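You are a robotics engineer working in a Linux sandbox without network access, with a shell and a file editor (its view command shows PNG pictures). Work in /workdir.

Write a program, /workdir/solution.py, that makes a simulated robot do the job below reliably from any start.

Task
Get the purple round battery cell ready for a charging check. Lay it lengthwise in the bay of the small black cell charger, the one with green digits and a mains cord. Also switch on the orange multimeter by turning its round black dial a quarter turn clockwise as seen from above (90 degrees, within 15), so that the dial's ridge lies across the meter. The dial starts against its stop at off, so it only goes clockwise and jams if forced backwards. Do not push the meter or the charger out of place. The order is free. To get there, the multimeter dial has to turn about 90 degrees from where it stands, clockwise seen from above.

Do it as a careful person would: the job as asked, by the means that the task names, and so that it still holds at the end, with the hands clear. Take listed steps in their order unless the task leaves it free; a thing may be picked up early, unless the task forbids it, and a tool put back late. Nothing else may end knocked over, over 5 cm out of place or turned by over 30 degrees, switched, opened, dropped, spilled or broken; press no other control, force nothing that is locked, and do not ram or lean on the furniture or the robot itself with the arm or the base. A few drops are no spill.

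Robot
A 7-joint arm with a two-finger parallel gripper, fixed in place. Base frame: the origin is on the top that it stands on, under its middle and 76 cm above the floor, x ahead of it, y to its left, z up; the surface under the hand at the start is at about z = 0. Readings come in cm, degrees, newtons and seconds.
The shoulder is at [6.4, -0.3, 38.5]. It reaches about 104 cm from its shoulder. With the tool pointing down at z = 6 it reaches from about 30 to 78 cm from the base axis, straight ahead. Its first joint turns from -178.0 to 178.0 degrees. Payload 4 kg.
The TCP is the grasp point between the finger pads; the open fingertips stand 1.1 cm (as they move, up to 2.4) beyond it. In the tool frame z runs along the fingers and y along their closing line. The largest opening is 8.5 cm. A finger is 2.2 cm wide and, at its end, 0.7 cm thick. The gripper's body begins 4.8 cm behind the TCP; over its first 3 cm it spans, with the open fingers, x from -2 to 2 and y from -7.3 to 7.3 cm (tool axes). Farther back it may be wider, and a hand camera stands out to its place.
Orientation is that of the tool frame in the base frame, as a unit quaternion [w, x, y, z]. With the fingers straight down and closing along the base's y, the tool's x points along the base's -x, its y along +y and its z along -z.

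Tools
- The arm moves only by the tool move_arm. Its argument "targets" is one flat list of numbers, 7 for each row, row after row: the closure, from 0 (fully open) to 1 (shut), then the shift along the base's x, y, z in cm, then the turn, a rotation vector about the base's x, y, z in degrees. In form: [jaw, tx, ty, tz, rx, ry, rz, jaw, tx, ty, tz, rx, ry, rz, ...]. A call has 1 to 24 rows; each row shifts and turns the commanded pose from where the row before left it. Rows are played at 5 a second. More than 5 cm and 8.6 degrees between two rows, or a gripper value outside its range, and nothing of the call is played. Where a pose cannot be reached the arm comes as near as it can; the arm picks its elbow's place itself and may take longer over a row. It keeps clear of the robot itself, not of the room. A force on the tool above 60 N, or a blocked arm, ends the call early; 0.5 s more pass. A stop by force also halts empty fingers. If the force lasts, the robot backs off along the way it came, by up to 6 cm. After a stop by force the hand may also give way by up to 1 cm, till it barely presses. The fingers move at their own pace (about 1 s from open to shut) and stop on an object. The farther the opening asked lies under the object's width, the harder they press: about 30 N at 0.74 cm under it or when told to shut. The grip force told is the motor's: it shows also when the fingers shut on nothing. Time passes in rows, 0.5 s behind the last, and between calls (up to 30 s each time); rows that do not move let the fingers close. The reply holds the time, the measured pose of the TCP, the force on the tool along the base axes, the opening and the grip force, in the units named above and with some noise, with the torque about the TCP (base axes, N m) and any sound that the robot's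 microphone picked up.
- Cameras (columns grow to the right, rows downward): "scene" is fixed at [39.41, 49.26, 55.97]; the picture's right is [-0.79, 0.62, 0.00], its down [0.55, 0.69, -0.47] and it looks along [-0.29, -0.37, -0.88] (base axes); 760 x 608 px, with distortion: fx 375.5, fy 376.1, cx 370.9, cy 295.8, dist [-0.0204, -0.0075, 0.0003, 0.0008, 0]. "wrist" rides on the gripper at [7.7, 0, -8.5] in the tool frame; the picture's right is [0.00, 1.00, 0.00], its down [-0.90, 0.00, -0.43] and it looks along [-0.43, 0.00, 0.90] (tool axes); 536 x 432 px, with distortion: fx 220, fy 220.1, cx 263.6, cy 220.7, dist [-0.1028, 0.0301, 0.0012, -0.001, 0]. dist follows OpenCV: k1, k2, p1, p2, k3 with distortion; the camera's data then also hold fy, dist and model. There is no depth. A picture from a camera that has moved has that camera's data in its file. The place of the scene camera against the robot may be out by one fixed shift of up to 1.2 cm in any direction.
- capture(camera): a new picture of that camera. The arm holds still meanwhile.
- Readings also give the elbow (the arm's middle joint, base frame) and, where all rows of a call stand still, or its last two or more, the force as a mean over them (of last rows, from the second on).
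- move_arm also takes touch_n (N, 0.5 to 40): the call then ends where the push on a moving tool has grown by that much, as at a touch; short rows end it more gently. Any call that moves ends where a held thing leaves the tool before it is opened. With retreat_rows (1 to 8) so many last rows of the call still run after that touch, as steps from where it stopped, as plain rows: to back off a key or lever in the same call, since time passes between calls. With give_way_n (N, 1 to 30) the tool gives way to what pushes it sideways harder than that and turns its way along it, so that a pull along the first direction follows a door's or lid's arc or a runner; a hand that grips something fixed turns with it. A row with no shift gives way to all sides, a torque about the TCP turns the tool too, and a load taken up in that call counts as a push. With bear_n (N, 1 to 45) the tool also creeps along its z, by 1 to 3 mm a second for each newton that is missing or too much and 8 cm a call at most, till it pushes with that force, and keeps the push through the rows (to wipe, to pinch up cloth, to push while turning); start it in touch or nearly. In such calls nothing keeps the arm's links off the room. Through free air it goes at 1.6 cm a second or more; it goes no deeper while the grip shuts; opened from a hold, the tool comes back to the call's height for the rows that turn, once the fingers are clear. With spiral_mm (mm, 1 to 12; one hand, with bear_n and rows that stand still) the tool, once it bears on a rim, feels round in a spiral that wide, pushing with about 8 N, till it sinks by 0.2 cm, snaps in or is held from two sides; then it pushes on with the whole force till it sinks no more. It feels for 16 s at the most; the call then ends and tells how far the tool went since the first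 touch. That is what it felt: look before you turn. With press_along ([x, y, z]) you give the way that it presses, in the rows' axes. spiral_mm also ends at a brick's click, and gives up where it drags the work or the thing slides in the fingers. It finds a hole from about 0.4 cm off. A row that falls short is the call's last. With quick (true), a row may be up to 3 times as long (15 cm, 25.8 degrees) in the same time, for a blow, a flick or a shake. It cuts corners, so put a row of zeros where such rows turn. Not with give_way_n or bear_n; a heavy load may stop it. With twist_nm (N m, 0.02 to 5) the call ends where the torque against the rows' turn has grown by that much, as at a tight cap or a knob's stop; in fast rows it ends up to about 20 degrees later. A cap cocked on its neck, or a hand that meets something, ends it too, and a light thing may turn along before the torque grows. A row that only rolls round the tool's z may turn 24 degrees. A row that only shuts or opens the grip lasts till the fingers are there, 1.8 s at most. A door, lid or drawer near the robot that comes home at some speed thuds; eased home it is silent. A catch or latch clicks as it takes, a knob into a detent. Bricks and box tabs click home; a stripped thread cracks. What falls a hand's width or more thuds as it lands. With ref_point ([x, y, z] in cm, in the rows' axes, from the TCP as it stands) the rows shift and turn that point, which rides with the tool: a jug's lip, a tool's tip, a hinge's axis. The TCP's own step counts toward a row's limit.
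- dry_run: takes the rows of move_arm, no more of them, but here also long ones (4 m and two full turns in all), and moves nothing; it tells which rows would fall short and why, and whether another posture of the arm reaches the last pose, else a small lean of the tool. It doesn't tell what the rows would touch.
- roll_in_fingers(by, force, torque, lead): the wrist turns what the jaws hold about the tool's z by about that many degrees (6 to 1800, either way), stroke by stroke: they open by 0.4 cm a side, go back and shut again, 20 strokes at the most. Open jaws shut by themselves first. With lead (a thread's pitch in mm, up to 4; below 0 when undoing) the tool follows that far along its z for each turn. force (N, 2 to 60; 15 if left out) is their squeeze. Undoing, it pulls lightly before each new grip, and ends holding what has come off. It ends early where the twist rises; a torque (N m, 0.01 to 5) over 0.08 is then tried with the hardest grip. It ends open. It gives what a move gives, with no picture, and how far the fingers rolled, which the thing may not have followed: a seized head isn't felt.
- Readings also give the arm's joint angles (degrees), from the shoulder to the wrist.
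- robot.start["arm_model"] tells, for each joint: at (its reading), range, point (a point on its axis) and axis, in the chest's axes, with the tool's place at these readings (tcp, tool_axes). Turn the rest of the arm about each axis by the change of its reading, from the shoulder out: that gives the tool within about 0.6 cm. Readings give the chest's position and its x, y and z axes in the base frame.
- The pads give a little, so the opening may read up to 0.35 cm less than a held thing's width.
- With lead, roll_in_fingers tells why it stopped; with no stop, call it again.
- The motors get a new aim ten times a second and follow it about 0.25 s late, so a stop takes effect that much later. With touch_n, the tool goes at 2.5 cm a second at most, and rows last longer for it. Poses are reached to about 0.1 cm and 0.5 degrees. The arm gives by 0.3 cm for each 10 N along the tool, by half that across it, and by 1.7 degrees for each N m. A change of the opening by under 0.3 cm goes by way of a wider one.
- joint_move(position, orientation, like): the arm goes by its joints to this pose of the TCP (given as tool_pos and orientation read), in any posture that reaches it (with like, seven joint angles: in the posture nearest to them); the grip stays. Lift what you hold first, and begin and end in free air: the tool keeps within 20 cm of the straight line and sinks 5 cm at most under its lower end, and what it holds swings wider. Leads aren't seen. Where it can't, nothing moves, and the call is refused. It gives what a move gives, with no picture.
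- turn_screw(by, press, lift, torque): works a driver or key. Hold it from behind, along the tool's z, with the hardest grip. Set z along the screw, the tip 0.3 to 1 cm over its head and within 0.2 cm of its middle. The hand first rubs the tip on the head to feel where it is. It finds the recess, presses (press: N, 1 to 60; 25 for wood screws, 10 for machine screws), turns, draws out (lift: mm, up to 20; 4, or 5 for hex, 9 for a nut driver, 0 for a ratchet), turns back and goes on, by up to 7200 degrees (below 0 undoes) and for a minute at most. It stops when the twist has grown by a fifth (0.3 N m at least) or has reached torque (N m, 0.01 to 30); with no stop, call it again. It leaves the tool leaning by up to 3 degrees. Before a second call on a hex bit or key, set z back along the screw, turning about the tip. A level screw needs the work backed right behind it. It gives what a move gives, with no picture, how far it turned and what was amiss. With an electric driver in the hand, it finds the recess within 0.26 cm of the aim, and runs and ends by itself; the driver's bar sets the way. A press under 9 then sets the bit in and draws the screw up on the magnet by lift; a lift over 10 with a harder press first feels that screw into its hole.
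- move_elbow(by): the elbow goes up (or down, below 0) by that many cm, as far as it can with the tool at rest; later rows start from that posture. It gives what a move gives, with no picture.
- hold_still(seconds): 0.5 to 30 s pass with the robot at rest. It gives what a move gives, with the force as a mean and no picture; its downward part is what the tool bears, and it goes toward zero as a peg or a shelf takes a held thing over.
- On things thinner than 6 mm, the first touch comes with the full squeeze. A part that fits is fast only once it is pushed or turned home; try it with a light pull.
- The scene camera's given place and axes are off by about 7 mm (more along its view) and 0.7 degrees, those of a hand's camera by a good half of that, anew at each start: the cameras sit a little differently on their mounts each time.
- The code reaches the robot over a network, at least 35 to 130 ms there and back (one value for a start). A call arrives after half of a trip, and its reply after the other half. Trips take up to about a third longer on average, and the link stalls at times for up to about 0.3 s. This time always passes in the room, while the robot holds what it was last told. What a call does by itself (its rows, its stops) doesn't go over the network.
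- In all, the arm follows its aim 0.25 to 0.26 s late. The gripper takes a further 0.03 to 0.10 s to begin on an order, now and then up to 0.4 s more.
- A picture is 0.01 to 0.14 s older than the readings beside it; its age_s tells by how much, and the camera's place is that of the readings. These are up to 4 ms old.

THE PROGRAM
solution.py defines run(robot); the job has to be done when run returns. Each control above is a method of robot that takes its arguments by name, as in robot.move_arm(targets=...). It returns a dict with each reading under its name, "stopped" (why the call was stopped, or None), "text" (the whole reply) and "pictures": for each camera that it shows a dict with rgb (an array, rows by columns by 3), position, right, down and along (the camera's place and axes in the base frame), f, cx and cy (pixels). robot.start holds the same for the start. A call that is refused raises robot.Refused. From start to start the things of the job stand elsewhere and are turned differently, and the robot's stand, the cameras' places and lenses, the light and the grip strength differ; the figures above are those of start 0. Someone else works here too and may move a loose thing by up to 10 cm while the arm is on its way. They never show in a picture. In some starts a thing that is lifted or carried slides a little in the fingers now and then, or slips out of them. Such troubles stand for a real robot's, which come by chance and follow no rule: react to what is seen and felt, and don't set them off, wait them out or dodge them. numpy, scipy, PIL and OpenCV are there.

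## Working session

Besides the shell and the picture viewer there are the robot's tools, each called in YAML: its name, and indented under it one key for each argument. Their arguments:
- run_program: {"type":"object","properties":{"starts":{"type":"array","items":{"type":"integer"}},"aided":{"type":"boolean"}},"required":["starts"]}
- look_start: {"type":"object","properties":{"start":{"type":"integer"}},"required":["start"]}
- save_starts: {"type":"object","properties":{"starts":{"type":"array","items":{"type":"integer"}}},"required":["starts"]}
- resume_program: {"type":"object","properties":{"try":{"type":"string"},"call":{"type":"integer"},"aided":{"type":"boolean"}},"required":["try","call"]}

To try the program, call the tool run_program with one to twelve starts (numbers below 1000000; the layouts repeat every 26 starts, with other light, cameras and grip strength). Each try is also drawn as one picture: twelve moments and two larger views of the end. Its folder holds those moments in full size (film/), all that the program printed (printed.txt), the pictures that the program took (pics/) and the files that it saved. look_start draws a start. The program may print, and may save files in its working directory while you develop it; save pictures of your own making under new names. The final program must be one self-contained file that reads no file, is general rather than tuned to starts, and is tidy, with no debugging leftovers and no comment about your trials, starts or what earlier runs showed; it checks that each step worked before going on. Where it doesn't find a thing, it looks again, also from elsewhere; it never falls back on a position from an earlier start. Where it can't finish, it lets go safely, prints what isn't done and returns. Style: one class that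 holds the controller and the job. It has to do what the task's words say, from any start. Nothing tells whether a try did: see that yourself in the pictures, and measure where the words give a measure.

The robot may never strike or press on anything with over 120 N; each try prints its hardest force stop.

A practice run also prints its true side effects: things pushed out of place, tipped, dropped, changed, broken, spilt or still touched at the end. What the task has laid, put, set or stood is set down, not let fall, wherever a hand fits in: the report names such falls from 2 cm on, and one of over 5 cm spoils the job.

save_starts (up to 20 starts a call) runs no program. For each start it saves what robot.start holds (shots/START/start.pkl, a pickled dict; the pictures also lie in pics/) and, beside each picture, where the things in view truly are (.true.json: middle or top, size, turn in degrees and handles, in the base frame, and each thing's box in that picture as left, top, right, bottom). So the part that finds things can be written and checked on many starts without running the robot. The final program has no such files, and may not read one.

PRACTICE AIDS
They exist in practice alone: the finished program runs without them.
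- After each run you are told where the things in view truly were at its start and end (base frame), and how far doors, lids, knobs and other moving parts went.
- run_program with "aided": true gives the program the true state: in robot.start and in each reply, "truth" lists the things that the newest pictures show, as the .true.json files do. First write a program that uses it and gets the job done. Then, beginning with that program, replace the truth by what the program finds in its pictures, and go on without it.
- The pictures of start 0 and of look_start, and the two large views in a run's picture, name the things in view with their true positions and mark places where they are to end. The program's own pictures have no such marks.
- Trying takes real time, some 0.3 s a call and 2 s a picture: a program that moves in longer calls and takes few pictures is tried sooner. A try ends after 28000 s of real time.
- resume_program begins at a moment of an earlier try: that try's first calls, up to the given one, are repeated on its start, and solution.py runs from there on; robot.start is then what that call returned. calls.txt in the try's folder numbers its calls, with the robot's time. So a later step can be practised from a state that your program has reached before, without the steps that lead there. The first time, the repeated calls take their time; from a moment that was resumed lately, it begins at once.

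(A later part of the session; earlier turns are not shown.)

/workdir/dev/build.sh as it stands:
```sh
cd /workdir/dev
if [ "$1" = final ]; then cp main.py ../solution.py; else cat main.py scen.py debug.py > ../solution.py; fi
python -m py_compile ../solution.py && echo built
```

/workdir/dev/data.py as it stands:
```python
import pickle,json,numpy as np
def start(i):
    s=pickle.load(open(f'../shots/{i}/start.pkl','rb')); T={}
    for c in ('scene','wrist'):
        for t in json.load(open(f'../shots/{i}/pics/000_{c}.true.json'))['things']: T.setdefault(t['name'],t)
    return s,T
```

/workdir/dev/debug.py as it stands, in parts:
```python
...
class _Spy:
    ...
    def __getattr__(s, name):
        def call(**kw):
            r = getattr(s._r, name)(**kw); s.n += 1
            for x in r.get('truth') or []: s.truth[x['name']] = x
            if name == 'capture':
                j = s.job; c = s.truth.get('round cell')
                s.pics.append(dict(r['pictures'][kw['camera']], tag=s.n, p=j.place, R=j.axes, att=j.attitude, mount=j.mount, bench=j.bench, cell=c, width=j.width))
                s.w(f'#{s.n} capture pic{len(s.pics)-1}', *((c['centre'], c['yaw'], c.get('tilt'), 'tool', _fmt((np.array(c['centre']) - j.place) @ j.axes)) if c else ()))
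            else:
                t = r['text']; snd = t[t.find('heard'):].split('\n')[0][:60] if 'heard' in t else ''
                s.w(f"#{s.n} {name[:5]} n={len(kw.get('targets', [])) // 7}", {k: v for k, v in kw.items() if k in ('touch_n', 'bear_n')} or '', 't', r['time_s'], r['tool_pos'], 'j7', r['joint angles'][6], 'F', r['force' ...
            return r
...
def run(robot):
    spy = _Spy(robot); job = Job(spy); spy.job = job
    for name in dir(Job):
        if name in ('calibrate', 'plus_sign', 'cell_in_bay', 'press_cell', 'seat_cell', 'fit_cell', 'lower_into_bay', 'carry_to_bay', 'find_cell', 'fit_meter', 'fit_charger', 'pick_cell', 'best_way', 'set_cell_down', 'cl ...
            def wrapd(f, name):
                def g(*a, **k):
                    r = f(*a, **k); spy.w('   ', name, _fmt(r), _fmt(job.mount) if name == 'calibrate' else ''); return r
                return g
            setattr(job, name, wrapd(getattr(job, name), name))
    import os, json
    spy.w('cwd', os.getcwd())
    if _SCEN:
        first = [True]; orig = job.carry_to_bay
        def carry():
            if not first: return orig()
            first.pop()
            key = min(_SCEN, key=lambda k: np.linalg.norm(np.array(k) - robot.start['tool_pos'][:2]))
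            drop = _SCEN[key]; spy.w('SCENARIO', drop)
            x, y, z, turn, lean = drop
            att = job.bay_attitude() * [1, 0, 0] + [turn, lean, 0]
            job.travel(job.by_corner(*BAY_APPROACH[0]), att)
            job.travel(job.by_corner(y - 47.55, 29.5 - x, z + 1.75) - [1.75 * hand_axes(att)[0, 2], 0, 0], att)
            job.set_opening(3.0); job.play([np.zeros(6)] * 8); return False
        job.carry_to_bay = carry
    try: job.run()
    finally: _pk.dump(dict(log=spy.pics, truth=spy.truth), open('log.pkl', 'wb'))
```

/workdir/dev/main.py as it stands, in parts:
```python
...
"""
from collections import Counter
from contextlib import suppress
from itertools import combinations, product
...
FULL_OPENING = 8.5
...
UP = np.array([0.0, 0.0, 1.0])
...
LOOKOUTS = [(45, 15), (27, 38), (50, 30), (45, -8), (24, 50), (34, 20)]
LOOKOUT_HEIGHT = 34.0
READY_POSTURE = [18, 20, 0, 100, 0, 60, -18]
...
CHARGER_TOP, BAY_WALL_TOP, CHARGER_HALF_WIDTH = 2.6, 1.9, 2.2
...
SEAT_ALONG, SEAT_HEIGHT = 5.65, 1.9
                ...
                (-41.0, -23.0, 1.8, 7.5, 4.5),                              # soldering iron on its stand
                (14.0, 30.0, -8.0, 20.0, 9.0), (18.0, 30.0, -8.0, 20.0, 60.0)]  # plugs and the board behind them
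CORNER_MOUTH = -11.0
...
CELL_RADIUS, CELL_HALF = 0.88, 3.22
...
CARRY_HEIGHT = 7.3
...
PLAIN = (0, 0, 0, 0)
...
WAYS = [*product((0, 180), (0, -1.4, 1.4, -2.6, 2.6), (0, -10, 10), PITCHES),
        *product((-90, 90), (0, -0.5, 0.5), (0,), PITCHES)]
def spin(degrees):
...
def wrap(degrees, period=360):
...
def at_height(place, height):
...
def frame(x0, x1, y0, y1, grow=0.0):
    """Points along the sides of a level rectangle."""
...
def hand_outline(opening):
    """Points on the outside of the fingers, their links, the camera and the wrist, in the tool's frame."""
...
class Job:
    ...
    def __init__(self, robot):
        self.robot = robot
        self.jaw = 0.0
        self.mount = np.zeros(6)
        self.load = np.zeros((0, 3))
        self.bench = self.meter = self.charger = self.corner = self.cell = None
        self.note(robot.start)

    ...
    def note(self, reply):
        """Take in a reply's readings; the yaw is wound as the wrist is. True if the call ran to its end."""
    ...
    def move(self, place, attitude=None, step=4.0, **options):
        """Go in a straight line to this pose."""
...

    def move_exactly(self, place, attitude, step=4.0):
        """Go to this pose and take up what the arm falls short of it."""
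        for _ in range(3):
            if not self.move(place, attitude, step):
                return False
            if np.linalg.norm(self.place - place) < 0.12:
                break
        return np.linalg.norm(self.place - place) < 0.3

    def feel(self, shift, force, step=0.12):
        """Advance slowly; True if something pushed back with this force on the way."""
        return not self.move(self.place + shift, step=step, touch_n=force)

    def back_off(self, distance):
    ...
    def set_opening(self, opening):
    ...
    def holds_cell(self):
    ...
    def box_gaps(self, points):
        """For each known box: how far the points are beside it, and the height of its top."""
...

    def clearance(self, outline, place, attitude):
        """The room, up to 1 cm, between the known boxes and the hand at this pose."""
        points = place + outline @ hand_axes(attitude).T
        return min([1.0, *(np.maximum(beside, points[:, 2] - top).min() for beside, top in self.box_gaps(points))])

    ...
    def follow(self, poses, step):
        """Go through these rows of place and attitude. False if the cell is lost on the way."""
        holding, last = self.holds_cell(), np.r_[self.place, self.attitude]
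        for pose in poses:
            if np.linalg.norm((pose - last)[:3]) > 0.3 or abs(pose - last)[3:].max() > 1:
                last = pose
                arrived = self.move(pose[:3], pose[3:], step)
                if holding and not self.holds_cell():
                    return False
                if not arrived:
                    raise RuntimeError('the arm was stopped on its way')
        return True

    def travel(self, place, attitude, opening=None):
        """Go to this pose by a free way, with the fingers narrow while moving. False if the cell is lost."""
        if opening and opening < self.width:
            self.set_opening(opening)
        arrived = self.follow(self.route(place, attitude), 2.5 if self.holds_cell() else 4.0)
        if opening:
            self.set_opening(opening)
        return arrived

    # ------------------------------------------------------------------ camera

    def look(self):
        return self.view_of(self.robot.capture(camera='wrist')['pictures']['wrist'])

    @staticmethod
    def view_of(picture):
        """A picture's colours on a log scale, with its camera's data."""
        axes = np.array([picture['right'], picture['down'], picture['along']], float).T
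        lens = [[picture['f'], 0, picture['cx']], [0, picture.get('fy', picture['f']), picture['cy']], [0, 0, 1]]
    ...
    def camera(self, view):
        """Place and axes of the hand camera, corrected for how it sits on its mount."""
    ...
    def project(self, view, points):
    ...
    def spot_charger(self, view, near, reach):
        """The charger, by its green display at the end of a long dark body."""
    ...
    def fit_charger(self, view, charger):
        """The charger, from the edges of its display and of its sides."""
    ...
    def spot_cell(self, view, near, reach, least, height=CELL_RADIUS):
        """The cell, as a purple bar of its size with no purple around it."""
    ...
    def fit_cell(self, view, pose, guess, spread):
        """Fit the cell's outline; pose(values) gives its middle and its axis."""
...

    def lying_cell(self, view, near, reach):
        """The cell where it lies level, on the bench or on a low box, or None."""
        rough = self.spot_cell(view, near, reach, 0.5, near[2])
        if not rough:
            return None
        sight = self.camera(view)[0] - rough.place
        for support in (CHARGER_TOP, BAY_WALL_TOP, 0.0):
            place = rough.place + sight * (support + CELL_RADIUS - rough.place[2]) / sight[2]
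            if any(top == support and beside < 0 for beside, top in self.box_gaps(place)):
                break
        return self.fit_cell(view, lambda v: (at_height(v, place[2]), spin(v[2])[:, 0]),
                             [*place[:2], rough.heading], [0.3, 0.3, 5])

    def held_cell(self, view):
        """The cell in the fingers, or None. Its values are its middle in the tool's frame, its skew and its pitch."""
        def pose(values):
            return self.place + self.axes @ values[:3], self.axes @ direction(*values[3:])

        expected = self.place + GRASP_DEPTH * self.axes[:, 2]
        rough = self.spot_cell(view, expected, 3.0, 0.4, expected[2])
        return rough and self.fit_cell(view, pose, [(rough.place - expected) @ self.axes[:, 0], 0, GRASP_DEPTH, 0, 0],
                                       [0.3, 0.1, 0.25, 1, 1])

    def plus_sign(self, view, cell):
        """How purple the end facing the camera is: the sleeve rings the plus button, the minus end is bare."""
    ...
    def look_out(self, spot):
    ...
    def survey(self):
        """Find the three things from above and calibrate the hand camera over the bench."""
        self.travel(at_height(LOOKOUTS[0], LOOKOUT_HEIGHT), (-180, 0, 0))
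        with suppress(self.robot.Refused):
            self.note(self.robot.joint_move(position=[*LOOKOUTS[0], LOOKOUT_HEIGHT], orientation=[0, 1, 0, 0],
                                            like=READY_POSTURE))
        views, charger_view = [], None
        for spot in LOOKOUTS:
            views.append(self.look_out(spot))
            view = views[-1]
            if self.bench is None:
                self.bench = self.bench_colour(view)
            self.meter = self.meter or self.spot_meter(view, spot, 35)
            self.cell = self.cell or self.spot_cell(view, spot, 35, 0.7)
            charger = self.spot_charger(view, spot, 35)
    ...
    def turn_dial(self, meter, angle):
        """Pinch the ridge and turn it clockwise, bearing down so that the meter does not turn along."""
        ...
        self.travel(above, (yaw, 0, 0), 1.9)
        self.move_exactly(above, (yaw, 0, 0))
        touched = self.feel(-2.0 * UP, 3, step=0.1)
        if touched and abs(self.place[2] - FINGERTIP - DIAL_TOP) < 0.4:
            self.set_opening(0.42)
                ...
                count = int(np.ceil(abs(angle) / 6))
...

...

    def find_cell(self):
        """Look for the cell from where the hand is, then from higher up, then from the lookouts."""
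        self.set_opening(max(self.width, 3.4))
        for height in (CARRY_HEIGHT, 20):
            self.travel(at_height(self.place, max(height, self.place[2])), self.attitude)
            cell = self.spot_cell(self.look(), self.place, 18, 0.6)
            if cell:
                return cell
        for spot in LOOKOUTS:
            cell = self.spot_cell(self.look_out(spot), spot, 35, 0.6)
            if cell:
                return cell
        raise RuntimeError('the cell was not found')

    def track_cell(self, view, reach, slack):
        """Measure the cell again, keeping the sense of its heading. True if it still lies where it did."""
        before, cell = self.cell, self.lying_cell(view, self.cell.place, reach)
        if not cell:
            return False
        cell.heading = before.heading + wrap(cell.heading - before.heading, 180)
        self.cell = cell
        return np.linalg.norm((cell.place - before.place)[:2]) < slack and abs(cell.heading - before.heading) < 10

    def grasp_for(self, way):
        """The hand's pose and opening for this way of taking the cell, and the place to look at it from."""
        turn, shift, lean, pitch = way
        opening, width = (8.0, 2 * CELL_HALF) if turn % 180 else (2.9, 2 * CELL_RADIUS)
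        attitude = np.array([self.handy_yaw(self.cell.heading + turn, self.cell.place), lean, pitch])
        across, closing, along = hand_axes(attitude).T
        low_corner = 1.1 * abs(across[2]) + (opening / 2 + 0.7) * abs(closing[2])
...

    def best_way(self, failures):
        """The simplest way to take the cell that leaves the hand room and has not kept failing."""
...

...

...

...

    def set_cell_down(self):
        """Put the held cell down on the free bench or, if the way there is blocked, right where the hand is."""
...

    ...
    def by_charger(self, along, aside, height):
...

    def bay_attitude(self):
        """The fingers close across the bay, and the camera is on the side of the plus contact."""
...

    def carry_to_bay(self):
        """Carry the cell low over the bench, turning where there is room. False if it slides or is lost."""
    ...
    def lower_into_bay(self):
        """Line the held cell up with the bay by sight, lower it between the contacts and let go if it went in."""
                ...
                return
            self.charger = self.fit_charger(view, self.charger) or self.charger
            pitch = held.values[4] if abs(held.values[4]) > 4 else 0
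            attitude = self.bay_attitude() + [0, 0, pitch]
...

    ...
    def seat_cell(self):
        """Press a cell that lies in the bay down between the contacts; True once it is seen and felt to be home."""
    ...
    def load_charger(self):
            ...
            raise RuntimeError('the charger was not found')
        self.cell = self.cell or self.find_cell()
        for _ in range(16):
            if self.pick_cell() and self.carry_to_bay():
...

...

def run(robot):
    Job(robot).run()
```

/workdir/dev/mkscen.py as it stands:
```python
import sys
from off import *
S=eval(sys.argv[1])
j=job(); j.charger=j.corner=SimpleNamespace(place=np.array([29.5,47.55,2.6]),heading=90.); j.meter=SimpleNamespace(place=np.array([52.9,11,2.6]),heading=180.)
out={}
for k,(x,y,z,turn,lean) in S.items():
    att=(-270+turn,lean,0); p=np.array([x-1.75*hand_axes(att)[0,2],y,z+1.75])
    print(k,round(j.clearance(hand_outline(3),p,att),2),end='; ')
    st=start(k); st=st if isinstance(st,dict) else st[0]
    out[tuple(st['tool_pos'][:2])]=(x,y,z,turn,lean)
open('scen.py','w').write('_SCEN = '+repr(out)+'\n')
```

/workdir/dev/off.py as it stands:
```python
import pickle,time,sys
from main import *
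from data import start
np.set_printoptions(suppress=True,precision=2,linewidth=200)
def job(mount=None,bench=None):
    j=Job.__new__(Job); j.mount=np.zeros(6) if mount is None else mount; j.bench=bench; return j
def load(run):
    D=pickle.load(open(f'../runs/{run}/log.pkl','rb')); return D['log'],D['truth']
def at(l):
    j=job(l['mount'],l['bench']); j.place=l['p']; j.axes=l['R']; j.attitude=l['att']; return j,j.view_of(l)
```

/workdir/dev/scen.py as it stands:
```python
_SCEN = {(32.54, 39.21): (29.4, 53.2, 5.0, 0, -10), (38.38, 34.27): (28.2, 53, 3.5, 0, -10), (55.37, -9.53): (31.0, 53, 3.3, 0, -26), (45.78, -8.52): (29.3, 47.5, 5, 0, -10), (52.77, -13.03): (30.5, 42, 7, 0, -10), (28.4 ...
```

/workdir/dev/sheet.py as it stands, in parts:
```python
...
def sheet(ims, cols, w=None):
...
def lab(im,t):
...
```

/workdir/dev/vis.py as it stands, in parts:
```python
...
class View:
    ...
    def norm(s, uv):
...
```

View /workdir/dev/s1.png

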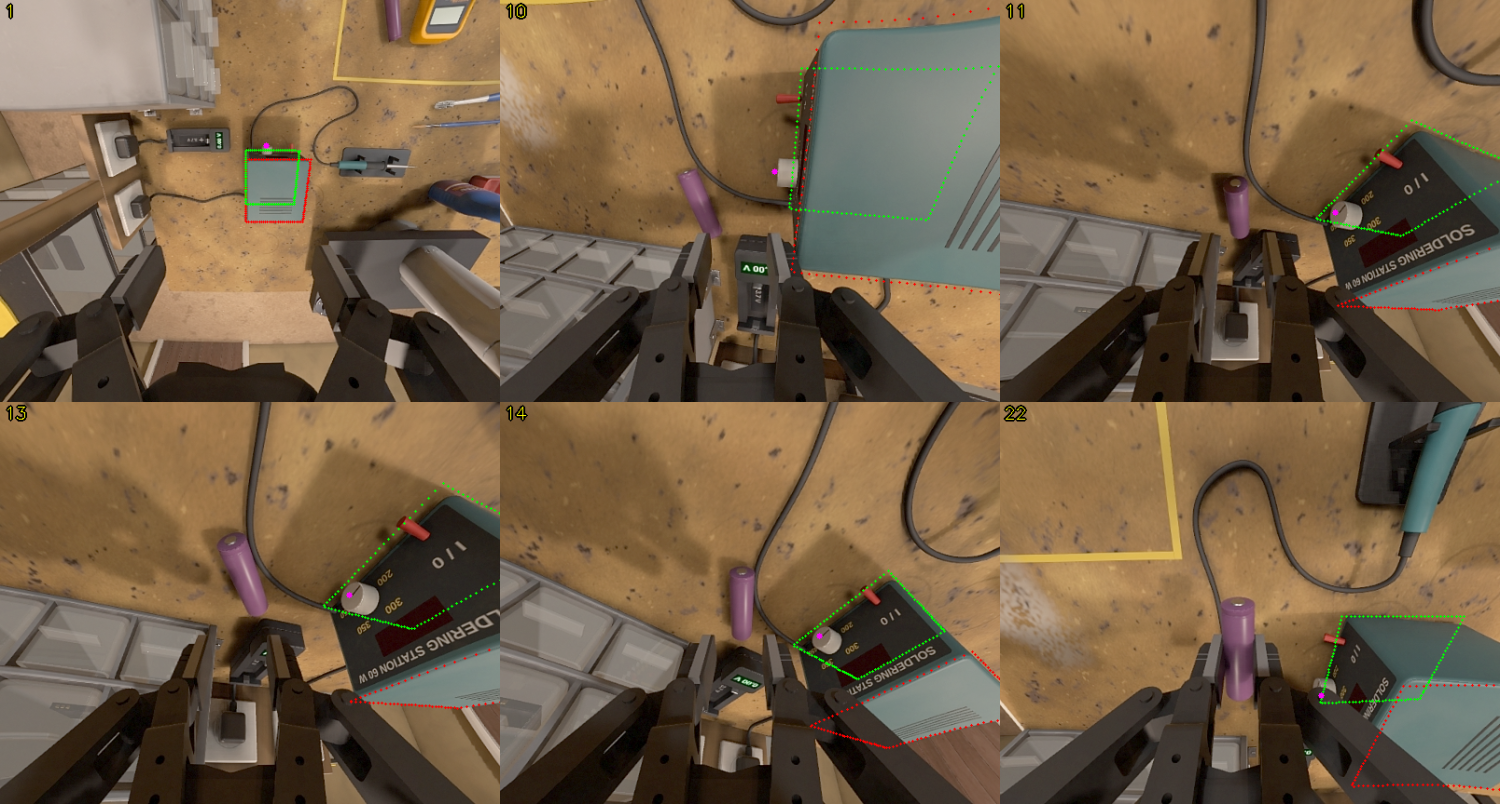

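```bash
cd /workdir/dev; python - <<'EOF'
from off import *
from sheet import *
L,T=load('015_start4')
g=lambda im:(255*(im/255)**0.65).astype(np.uint8)
out=[]
for i in (23,25,27):
    j,v=at(L[i]); j.mount=L[-1]['mount']; im=g(L[i]['rgb'][:,:,::-1]).copy()
    for P,c in ((frame(15,27,26.5,37.5)+[0,0,8],(0,0,255)),(frame(15,27,26.5,37.5),(0,255,0)),(np.array([[28.4,33.5,2.4]]),(255,0,255))):
        for u in j.project(v,P)[::2]: cv2.circle(im,tuple(int(x) for x in u),1 if len(P)>1 else 3,c,-1)
    out.append(lab(im,str(i)))
cv2.imwrite('s1.png',sheet(out,3,w=500))
print({k:v['centre'] for k,v in T.items() if 'solder' in k})
EOF
grep "^#10[2-9] \|^#11[0-9] " ../runs/015_start4/log.txt | grep move | cut -c1-100
```

```text
{'soldering iron cord': [33.7, 24.7, 0.6], 'soldering iron': [25.0, 11.4, 2.5], 'soldering station switch': [28.4, 27.8, 1.5], 'soldering iron stand': [25.0, 10.0, 1.9], 'soldering heat dial': [28.5, 32.7, 2.4], 'soldering station': [21.7, 31.8, 4.0], 'soldering station cord': [18.0, 48.8, 0.7], 'soldering station plug': [18.0, 58.8, 7.0]}
#103 move_ n=7  t 164.4 [30.35, 36.98, 9.07] j7 -125.0 F [-0.9, -0.4, -1.1] w 1.73 43.3   cell [0.08
#104 move_ n=3  t 165.6 [28.62, 41.0, 8.92] j7 -129.8 F [0.9, 0.7, -0.3] w 1.73 43.8   cell [0.01, 0
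#105 move_ n=4  t 166.9 [28.82, 48.14, 7.15] j7 -136.8 F [0.5, -0.2, 0.1] w 1.73 44.0   cell [0.04, 
#107 move_ n=2  t 168.8 [29.06, 48.08, 5.75] j7 -136.7 F [-0.2, 0.0, 0.2] w 1.73 43.8   cell [0.07, 
#108 move_ n=1  t 169.6 [29.16, 48.23, 5.7] j7 -136.1 F [-0.3, 0.5, -0.3] w 1.73 43.9   cell [0.04, 
#110 move_ n=23 {'touch_n': 8} t 174.4 [29.13, 48.23, 4.5] j7 -135.9 F [0.3, -0.8, 1.5] w 1.73 43.7 
#111 move_ n=2  t 175.6 [29.15, 48.23, 4.54] j7 -135.9 F [0.2, 0.5, 1.4] w 2.38 0.0  
#112 move_ n=2  t 176.6 [28.6, 48.36, 7.4] j7 -136.9 F [0.2, -0.6, -0.5] w 2.38 0.1  
#113 move_ n=2  t 177.7 [28.61, 48.39, 7.41] j7 -136.9 F [-0.5, -0.2, 0.2] w 3.4 0.0  
#116 move_ n=2  t 180.5 [28.61, 48.39, 7.4] j7 -136.9 F [-0.5, 0.4, 0.1] w 0.0 34.6  
#117 move_ n=1  t 181.3 [28.8, 48.02, 7.17] j7 -137.2 F [0.2, 0.4, -0.7] w 0.0 34.4  
#118 move_ n=1  t 182.1 [28.7, 48.05, 7.16] j7 -137.1 F [-0.5, 0.0, -0.3] w 0.0 34.6  
#119 move_ n=21 {'touch_n': 10} t 186.7 [28.72, 48.09, 5.11] j7 -136.6 F [-0.3, 0.2, 1.5] w 0.0 34.7
```

View /workdir/dev/s1.png

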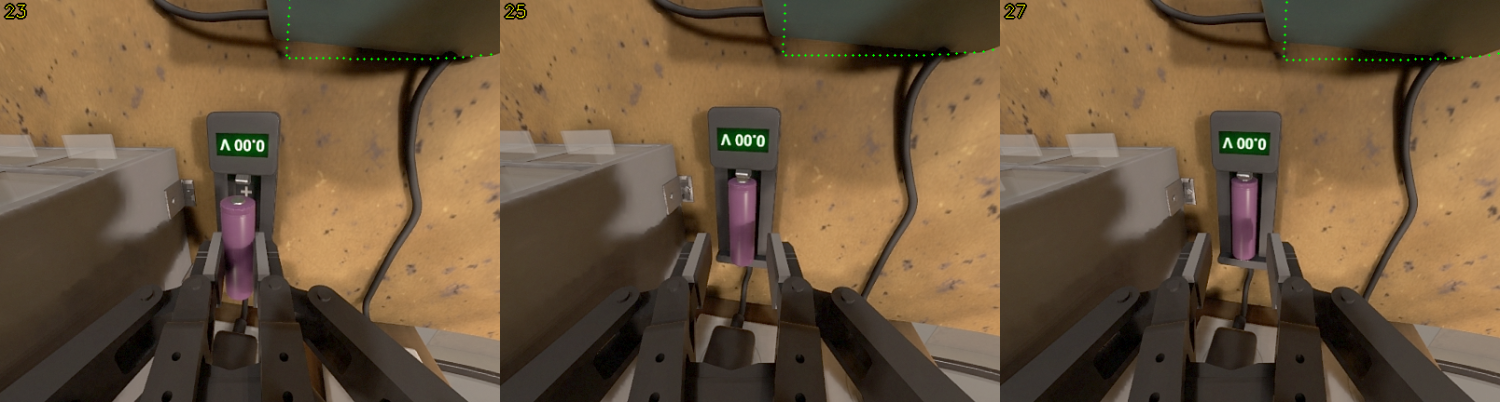

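```bash
cd /workdir/dev; python - <<'EOF'
from off import *
from sheet import *
L,T=load('015_start4')
g=lambda im:(255*(im/255)**0.65).astype(np.uint8)
out=[]
for i in (15,16,17):
    j,v=at(L[i]); j.mount=L[-1]['mount']; im=g(L[i]['rgb'][:,:,::-1]).copy()
    for P,c in ((frame(15,27,26.5,37.5)+[0,0,8],(0,0,255)),(frame(15,27,26.5,37.5),(0,255,0)),(np.array([[28.4,33.5,2.4]]),(255,0,255))):
        for u in j.project(v,P)[::2]: cv2.circle(im,tuple(int(x) for x in u),1 if len(P)>1 else 3,c,-1)
    out.append(lab(im,str(i)))
cv2.imwrite('s1.png',sheet(out,3,w=536))
EOF
grep "^#7[0-4] " ../runs/015_start4/log.txt | grep move | cut -c1-130;  for s in 1 3 7; do python brief.py 015_start$s | grep -v "^  fit\|plus_sign\|pick_cell" | paste -sd'|' | tr -s ' ' | cut -c1-900; done
```

```text
#70 move_ n=1  t 120.4 [35.15, 35.41, 2.75] j7 -73.9 F [-0.3, -0.5, -0.3] w 2.87 0.0  
#71 move_ n=2  t 121.8 [34.96, 35.47, 2.78] j7 -74.2 F [-3.1, 0.5, 0.1] w 1.75 44.0   cell [0.02, 0.02, 1.83]
#72 move_ n=2  t 122.9 [35.28, 35.57, 7.28] j7 -77.7 F [-1.7, 0.3, -1.1] w 1.75 43.8   cell [0.06, -0.03, 1.82]
#73 move_ n=7  t 124.9 [46.73, 24.93, 7.15] j7 -64.9 F [0.1, 0.4, -0.9] w 1.75 44.0   cell [0.02, -0.03, 1.9]
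#74 move_ n=24 {'touch_n': 3} t 130.4 [46.78, 24.79, 2.78] j7 -62.9 F [-1.1, -0.8, 0.1] w 1.75 44.5 STOP stopped in row 24: the fo
 SCENARIO (28.2,53,3.5,0,-10)|#52 pic10 [29.0,52.8,2.5] -105.0 48|#54 pic11 [29.0,52.8,2.5] -105.0 48| cell_in_bay False| seat_cell False| best_way [-90,-0.5,0,-14]|#61 pic12 [29.0,52.8,2.5] -105.0 48| best_way [0,0,-10,0]|#68 pic13 [29.0,52.8,2.5] -105.0 48| best_way [180,0,10,0]|#73 pic14 [29.0,52.8,2.5] -105.0 48|#77 n=15 4 [28.78,52.74,4.78] F [-0.6,0.6,0.0] w 2.92 0.0 |#78 pic15 [29.0,52.8,2.5] -105.0 48| close_on_cell True|#85 n=24 3 [47.33,30.29,3.74] F [0.6,0.3,-0.6] w 1.85 37.9 STOP row 20: | set_cell_down None|#89 pic16 [47.8,30.1,0.9] -101.0 45| best_way [0,0,0,0]|#93 pic17 [47.8,30.1,0.9] -101.0 45| best_way [0,0,0,0]|#95 pic18 [47.8,30.1,0.9] -101.0 45|#99 n=14 4 [47.89,30.23,2.83] F [-1.2,0.7,1.2] w 2.91 0.2 |#100 pic19 [47.8,30.1,0.9] -101.0 45| close_on_cell True|#105 pic20 [36.3,31.1,5.2] -90.0 45| carry_to_bay True|#109 pic21 [29.0,53.1,5.5] -90.0 35|#113 pic22 [29.6,52
 SCENARIO (29.3,47.5,5,0,-10)|#56 pic12 [29.6,46.9,3.6] -91.0 4| spot None|#58 pic13 [29.6,46.9,3.6] -91.0 4| best_way [0,-2.6,0,0]|#62 pic14 [29.6,46.9,3.6] -91.0 4|#64 n=14 4 [29.45,44.47,5.49] F [-0.8,0.0,0.3] w 2.91 0.0 |#65 pic15 [29.6,46.9,3.6] -91.0 4| close_on_cell True|#71 n=24 3 [47.07,29.99,2.73] F [0.4,-0.6,0.2] w 1.77 24.4 STOP row 24: cell [-2.11,0.0,1.73]| set_cell_down None|#75 pic16 [47.1,32.1,0.9] -91.0 0| best_way [0,0,0,0]|#79 pic17 [47.1,32.1,0.9] -91.0 0|#81 n=15 4 [47.16,32.05,2.47] F [0.3,-0.2,-0.1] w 2.94 0.1 |#82 pic18 [47.1,32.1,0.9] -91.0 0| close_on_cell True|#87 pic19 [36.2,30.9,5.2] -90.0 0| carry_to_bay True|#91 pic20 [29.3,53.0,4.9] -89.0 10|#95 pic21 [29.5,53.1,3.9] -90.0 10|#96 n=23 8 [29.15,53.23,4.5] F [-0.9,-0.1,0.5] w 1.74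 25.2 STOP row 22: cell [0.12,0.03,2.23]| lower_into_bay None|#100 pic22 [29.5,53.2,2.3] -90.0 10|#101 pic23 [29.5,53.2,2.3] -90.
 SCENARIO (52,15.3,3.5,90,0)|#49 pic9 [52.6,29.0,0.9] -3.0 135| best_way [0,0,0,0]|#53 pic10 [52.6,29.0,0.9] -3.0 135|#56 n=14 4 [52.41,29.01,2.67] F [-0.1,-0.5,1.0] w 2.93 0.1 |#57 pic11 [52.6,29.0,0.9] -3.0 135| close_on_cell True| carry_to_bay False|#62 pic12 [52.7,29.1,0.9] 10.0 135| best_way [0,0,0,0]|#66 pic13 [52.7,29.1,0.9] 10.0 135|#69 n=14 4 [52.49,29.11,2.79] F [0.5,0.1,0.4] w 2.88 0.0 |#70 pic14 [52.7,29.1,0.9] 10.0 135| close_on_cell True|#75 pic15 [36.1,36.1,5.6] -90.0 135| carry_to_bay True|#79 pic16 [29.0,58.1,5.5] -90.0 125|#81 pic17 [29.5,58.2,4.1] -90.0 125|#82 n=23 8 [29.08,58.26,4.5] F [0.0,0.0,0.9] w 1.72 30.1 STOP row 18: cell [0.06,-0.02,1.73]| lower_into_bay None|#86 pic18 [29.3,58.2,2.8] -90.0 125| spot None|#88 pic19 [29.3,58.2,2.8] -90.0 125|#90 pic20 [29.3,58.2,2.8] -90.0 125| cell_in_bay True|#94 n=21 10 [29.01,58.28,5.15] F [0.3,-0.7,0.3] w 0.0 22.6 STOP ro
```

View /workdir/dev/s1.png

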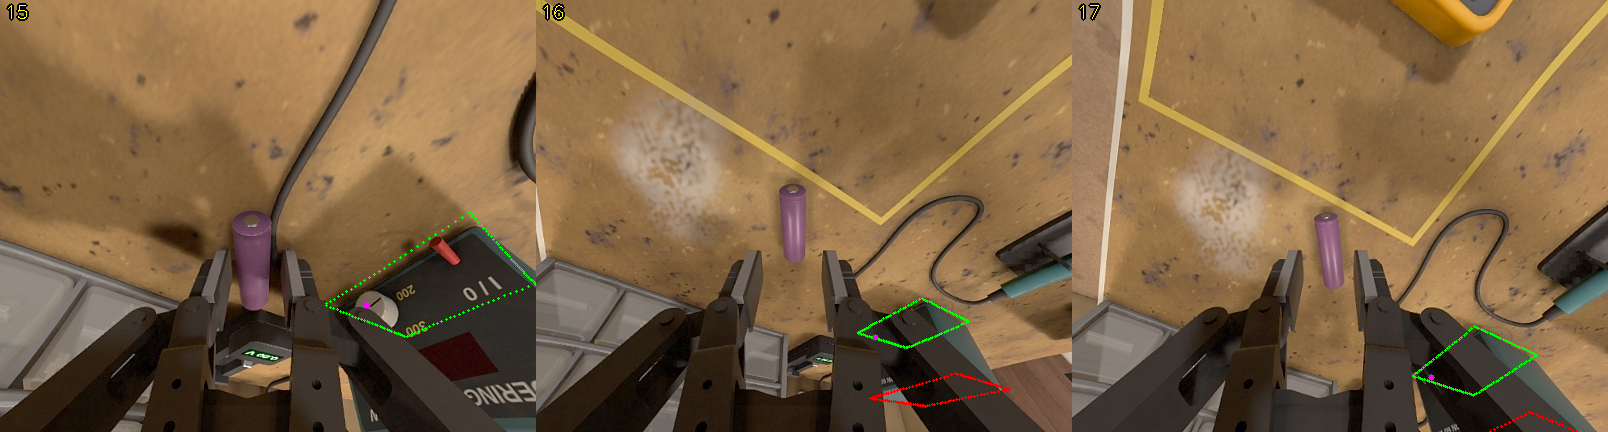

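```bash
cd /workdir/dev; python - <<'EOF'
s=open('main.py').read()
def rep(a,b):
    global s
    assert a in s,a
    s=s.replace(a,b,1)
def between(a,b,new):
    global s
    i=s.index(a); k=s.index(b,i) if b else len(s)
    s=s[:i]+new+s[k:]
rep("from collections import Counter\n","")
rep("(14.0, 30.0, -8.0","(-58.0, -47.0, 6.0, 15.0, 23.0),                            # spray bottle\n                (14.0, 30.0, -8.0")
rep('''        self.load = np.zeros((0, 3))
''','''        self.load = np.zeros((0, 3))
        self.grasps_tried = []
''')
between('    def move_exactly','    def feel','''    def move_exactly(self, place, attitude, step=4.0):
        """Go carefully to this nearby pose and take up what the arm falls short of it."""
        for _ in range(3):
            if not self.move(place, attitude, step, touch_n=10):
                return False
            if np.linalg.norm(self.place - place) < 0.12:
                break
        return np.linalg.norm(self.place - place) < 0.5

''')
rep('''    def clearance(self''','''    def surface_under(self, place):
        return max([0.0, *(top for beside, top in self.box_gaps(place) if beside < 0)])

    def clearance(self''')
rep('''                if not arrived:
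                    raise RuntimeError('the arm was stopped on its way')
''','''                if not arrived or np.linalg.norm(self.place - pose[:3]) > 1.5 or abs(self.attitude - pose[3:]).max() > 6:
                    raise RuntimeError('the arm did not get through')
''')
rep('''    # ------------------------------------------------------------------ camera
''','''    def go_home(self):
        """Lift the open hand to the first lookout and give the arm a posture with room for all its joints."""
        home = at_height(LOOKOUTS[0], LOOKOUT_HEIGHT)
        self.travel(home, (-180, 0, 0), FULL_OPENING)
        with suppress(self.robot.Refused):
            self.note(self.robot.joint_move(position=home.tolist(), orientation=[0, 1, 0, 0], like=READY_POSTURE))

    # ------------------------------------------------------------------ camera
''')
between('        self.travel(at_height(LOOKOUTS[0], LOOKOUT_HEIGHT), (-180, 0, 0))\n        with','        views, charger_view','        self.go_home()\n')
between('    def lying_cell','    def held_cell','''    def lying_cell(self, view, near, reach):
        """The cell where it lies level, on the bench or on top of the charger or the meter; or None."""
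        def fit(place):
            return self.fit_cell(view, lambda v: (at_height(v, place[2]), spin(v[2])[:, 0]),
                                 [*place[:2], rough.heading], [0.3, 0.3, 5])

        rough = self.spot_cell(view, near, reach, 0.5, near[2])
        if not rough:
            return None
        sight = self.camera(view)[0] - rough.place
        places = {level: rough.place + sight * (level + CELL_RADIUS - near[2]) / sight[2]
                  for level in (0.0, BAY_WALL_TOP, CHARGER_TOP)}
        resting = [place for level, place in places.items() if self.surface_under(place) == level] or [places[0.0]]
        return max(filter(None, map(fit, resting)), key=lambda cell: cell.contrast.sum(), default=None)

''')
between('    def find_cell','    def grasp_for','''    def find_cell(self):
        """Look for the cell from where the hand is, then from higher up, then from the lookouts."""
        def views():
            for height in (CARRY_HEIGHT, 20):
                self.travel(at_height(self.place, max(height, self.place[2])), self.attitude)
                yield self.look(), 18
            for spot in LOOKOUTS:
                yield self.look_out(spot), 35

        if self.width < 3.2:
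            self.set_opening(3.4)
        for view, reach in views():
            rough = self.spot_cell(view, self.place, reach, 0.6)
            if rough:
                self.cell = self.lying_cell(view, rough.place, 1.0) or rough
                return
        raise RuntimeError('the cell was not found')

    def track_cell(self, view, reach):
        """Measure the cell again, keeping the sense of its heading. Returns how far it is out; None if unseen."""
        before, cell = self.cell, self.lying_cell(view, self.cell.place, reach)
        if not cell:
            return None
        turned = wrap(cell.heading - before.heading, 180)
        cell.heading = before.heading + turned
        self.cell = cell
        return max(np.linalg.norm(cell.place - before.place), abs(turned) / 12)

''')
between('    def best_way','    def set_cell_down','''    def best_way(self):
        """The simplest way to take the cell that leaves the hand room and has not kept failing at this place."""
        def cost(way):
            turn, shift, lean, pitch = way
            effort = 0.3 + (way != PLAIN) + 1.5 * (turn % 180 != 0) + abs(shift) / 2 + abs(lean) / 8 + abs(pitch) / 18
            grasp = self.grasp_for(way)
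            outline = hand_outline(grasp.opening)
            room = min(self.clearance(outline, place, grasp.attitude) for place in (grasp.place, grasp.hover))
            return effort * (1 + tried.count(way)) + 3 * max(0, 0.5 - room) + 30 * max(0, 0.1 - room)

        tried = [way for way, place in self.grasps_tried if np.linalg.norm(place - self.cell.place) < 2.5]
        return min(WAYS, key=cost)

    def close_on_cell(self, way):
        """Lower the fingers around the cell and shut them; for the plain grasp, see first that it is still there."""
        grasp = self.grasp_for(way)
        if self.move_exactly(grasp.place - 3.6 * grasp.along, grasp.attitude):
            self.feel(((grasp.place - self.place) @ grasp.along - 0.1) * grasp.along, 4, step=0.25)
        down = (grasp.place - self.place) @ grasp.along < 0.4
        out = self.track_cell(self.look(), 2.0) if down and way == PLAIN else 0
        if down and out is not None and out < 0.5:
            self.move(self.grasp_for(way).place, grasp.attitude)
            self.set_opening(0)
            if self.holds_cell():
                length = np.linspace(-3.3, 3.3, 7)[:, None] * spin(self.cell.heading)[:, 0]
                self.load = (self.cell.place + length - CELL_RADIUS * UP - self.place) @ self.axes
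                return True
            self.set_opening(grasp.opening)
        self.back_off(5.0)
        return False

    def pick_cell(self):
        """Take the cell. True if it is held as the bay needs it: by its middle, plus end toward the camera."""
        other_end = None
        self.cell.heading = self.attitude[0] + wrap(self.cell.heading - self.attitude[0], 180)
        for _ in range(16):
            way = self.best_way()
            self.grasps_tried.append((way, self.cell.place))
            grasp = self.grasp_for(way)
            self.travel(grasp.hover, grasp.attitude, grasp.opening)
            view = self.look()
            out = self.track_cell(view, 13)
            if out is None and way == PLAIN:
                self.find_cell()
            elif out is None or out < 1.0:
                sign = self.plus_sign(view, self.cell) if way == PLAIN else 1.0
                if sign < 0.3 and (other_end is None or sign < other_end - 0.02):
                    self.cell.heading += 180
                    other_end = sign if other_end is None else -1.0
                    continue
                if self.close_on_cell(way):
                    self.grasps_tried = []
                    return way == PLAIN
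                self.find_cell()
            other_end = None
        raise RuntimeError('the cell could not be grasped')

''')
rep('''    def bay_attitude(self)''','''    def near_bay(self, place):
        return np.linalg.norm(place - self.by_charger(SEAT_ALONG, 0, place[2])) < 3.5

    def track_charger(self, view):
        """Measure the charger again, searching around its last place if it is not right there."""
        charger = self.fit_charger(view, self.charger)
        rough = not charger and self.spot_charger(view, self.charger.place, 12)
        self.charger = charger or rough and self.fit_charger(view, rough) or self.charger

    def bay_attitude(self)''')
s=s.replace("self.charger = self.fit_charger(view, self.charger) or self.charger\n","self.track_charger(view)\n")
rep('''        self.move_exactly(above, (yaw, 0, 0))
        touched = self.feel(-2.0 * UP, 3, step=0.1)
''','''        touched = self.move_exactly(above, (yaw, 0, 0)) and self.feel(-2.0 * UP, 3, step=0.1)
''')
between('        self.cell = self.cell or self.find_cell()\n        for _ in range(16)','def run(robot)','''        if not self.cell:
            self.find_cell()
        for _ in range(12):
            if self.near_bay(self.cell.place) and self.seat_cell():
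                return
            if self.pick_cell() and self.carry_to_bay():
                self.lower_into_bay()
            if self.holds_cell():
                self.set_cell_down()
            if self.near_bay(self.place) and self.seat_cell():
                return
            self.find_cell()
        raise RuntimeError('the cell would not go into the bay')

    # ------------------------------------------------------------------ the job

    def clear_hand(self):
        """Set down what is still held and take the hand away from everything."""
        if self.holds_cell():
            self.set_cell_down()
        self.go_home()

    def attempt(self, step, otherwise):
        """Do a step, starting it afresh with a clear hand if it fails. Says so if it stays undone."""
        for _ in range(3):
            try:
                step()
                return True
            except (RuntimeError, self.robot.Refused) as error:
                trouble, self.cell = error, None
            with suppress(RuntimeError, self.robot.Refused):
                self.clear_hand()
        print(f'Not done: {otherwise} ({trouble}).')
        return False

    def run(self):
        if not self.attempt(self.survey, 'the meter is not switched on and the cell is not in the charger'):
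            return
        steps = [self.attempt(self.switch_meter_on, 'the meter is not switched on'),
                 self.attempt(self.load_charger, 'the cell is not seated in the charger'),
                 self.attempt(self.clear_hand, 'the hand is not clear')]
        if all(steps):
            print('Done: the meter is on and the cell lies in the charger.')


''')
open('main.py','w').write(s)
d=open('debug.py').read()
d=d.replace("'j7', r['joint angles'][6],","'j7', '/'.join(str(round(a)) for a in r['joint angles']),").replace("'close_on_cell')","'close_on_cell', 'go_home')")
open('debug.py','w').write(d)
EOF
python mkscen.py "{2:(31.0,53,3.3,0,-24),1:(27.6,53,3.3,0,-10),6:(42,44.2,3,90,-30),8:(52,15.0,2.8,90,-15),9:(50,11,3.7,30,0),10:(29.3,44.6,3,80,0)}"; sh build.sh
```

```text
2 0.13; 1 0.71; 6 0.08; 8 -0.72; 9 0.53; 10 -1.03; built
```

```bash
cd /workdir/dev; python mkscen.py "{2:(31.0,53,3.3,0,-24),1:(27.6,53,3.3,0,-10),6:(42,44.2,3,90,-30),8:(52,15.4,2.6,90,15),9:(50,11,3.7,30,0),10:(28.4,44.4,4.2,70,0)}"; sh build.sh
```

```text
2 0.13; 1 0.71; 6 0.08; 8 -0.25; 9 0.53; 10 -0.59; built
```

```bash
cd /workdir/dev; python mkscen.py "{2:(31.0,53,3.3,0,-24),1:(27.6,53,3.3,0,-10),6:(42,44.2,3,90,-30),8:(52,15.6,2.8,90,10),9:(50,11,3.7,30,0),10:(29.0,44.0,7,0,-10)}"; sh build.sh
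```

```text
2 0.13; 1 0.71; 6 0.08; 8 -0.11; 9 0.53; 10 0.45; built
```

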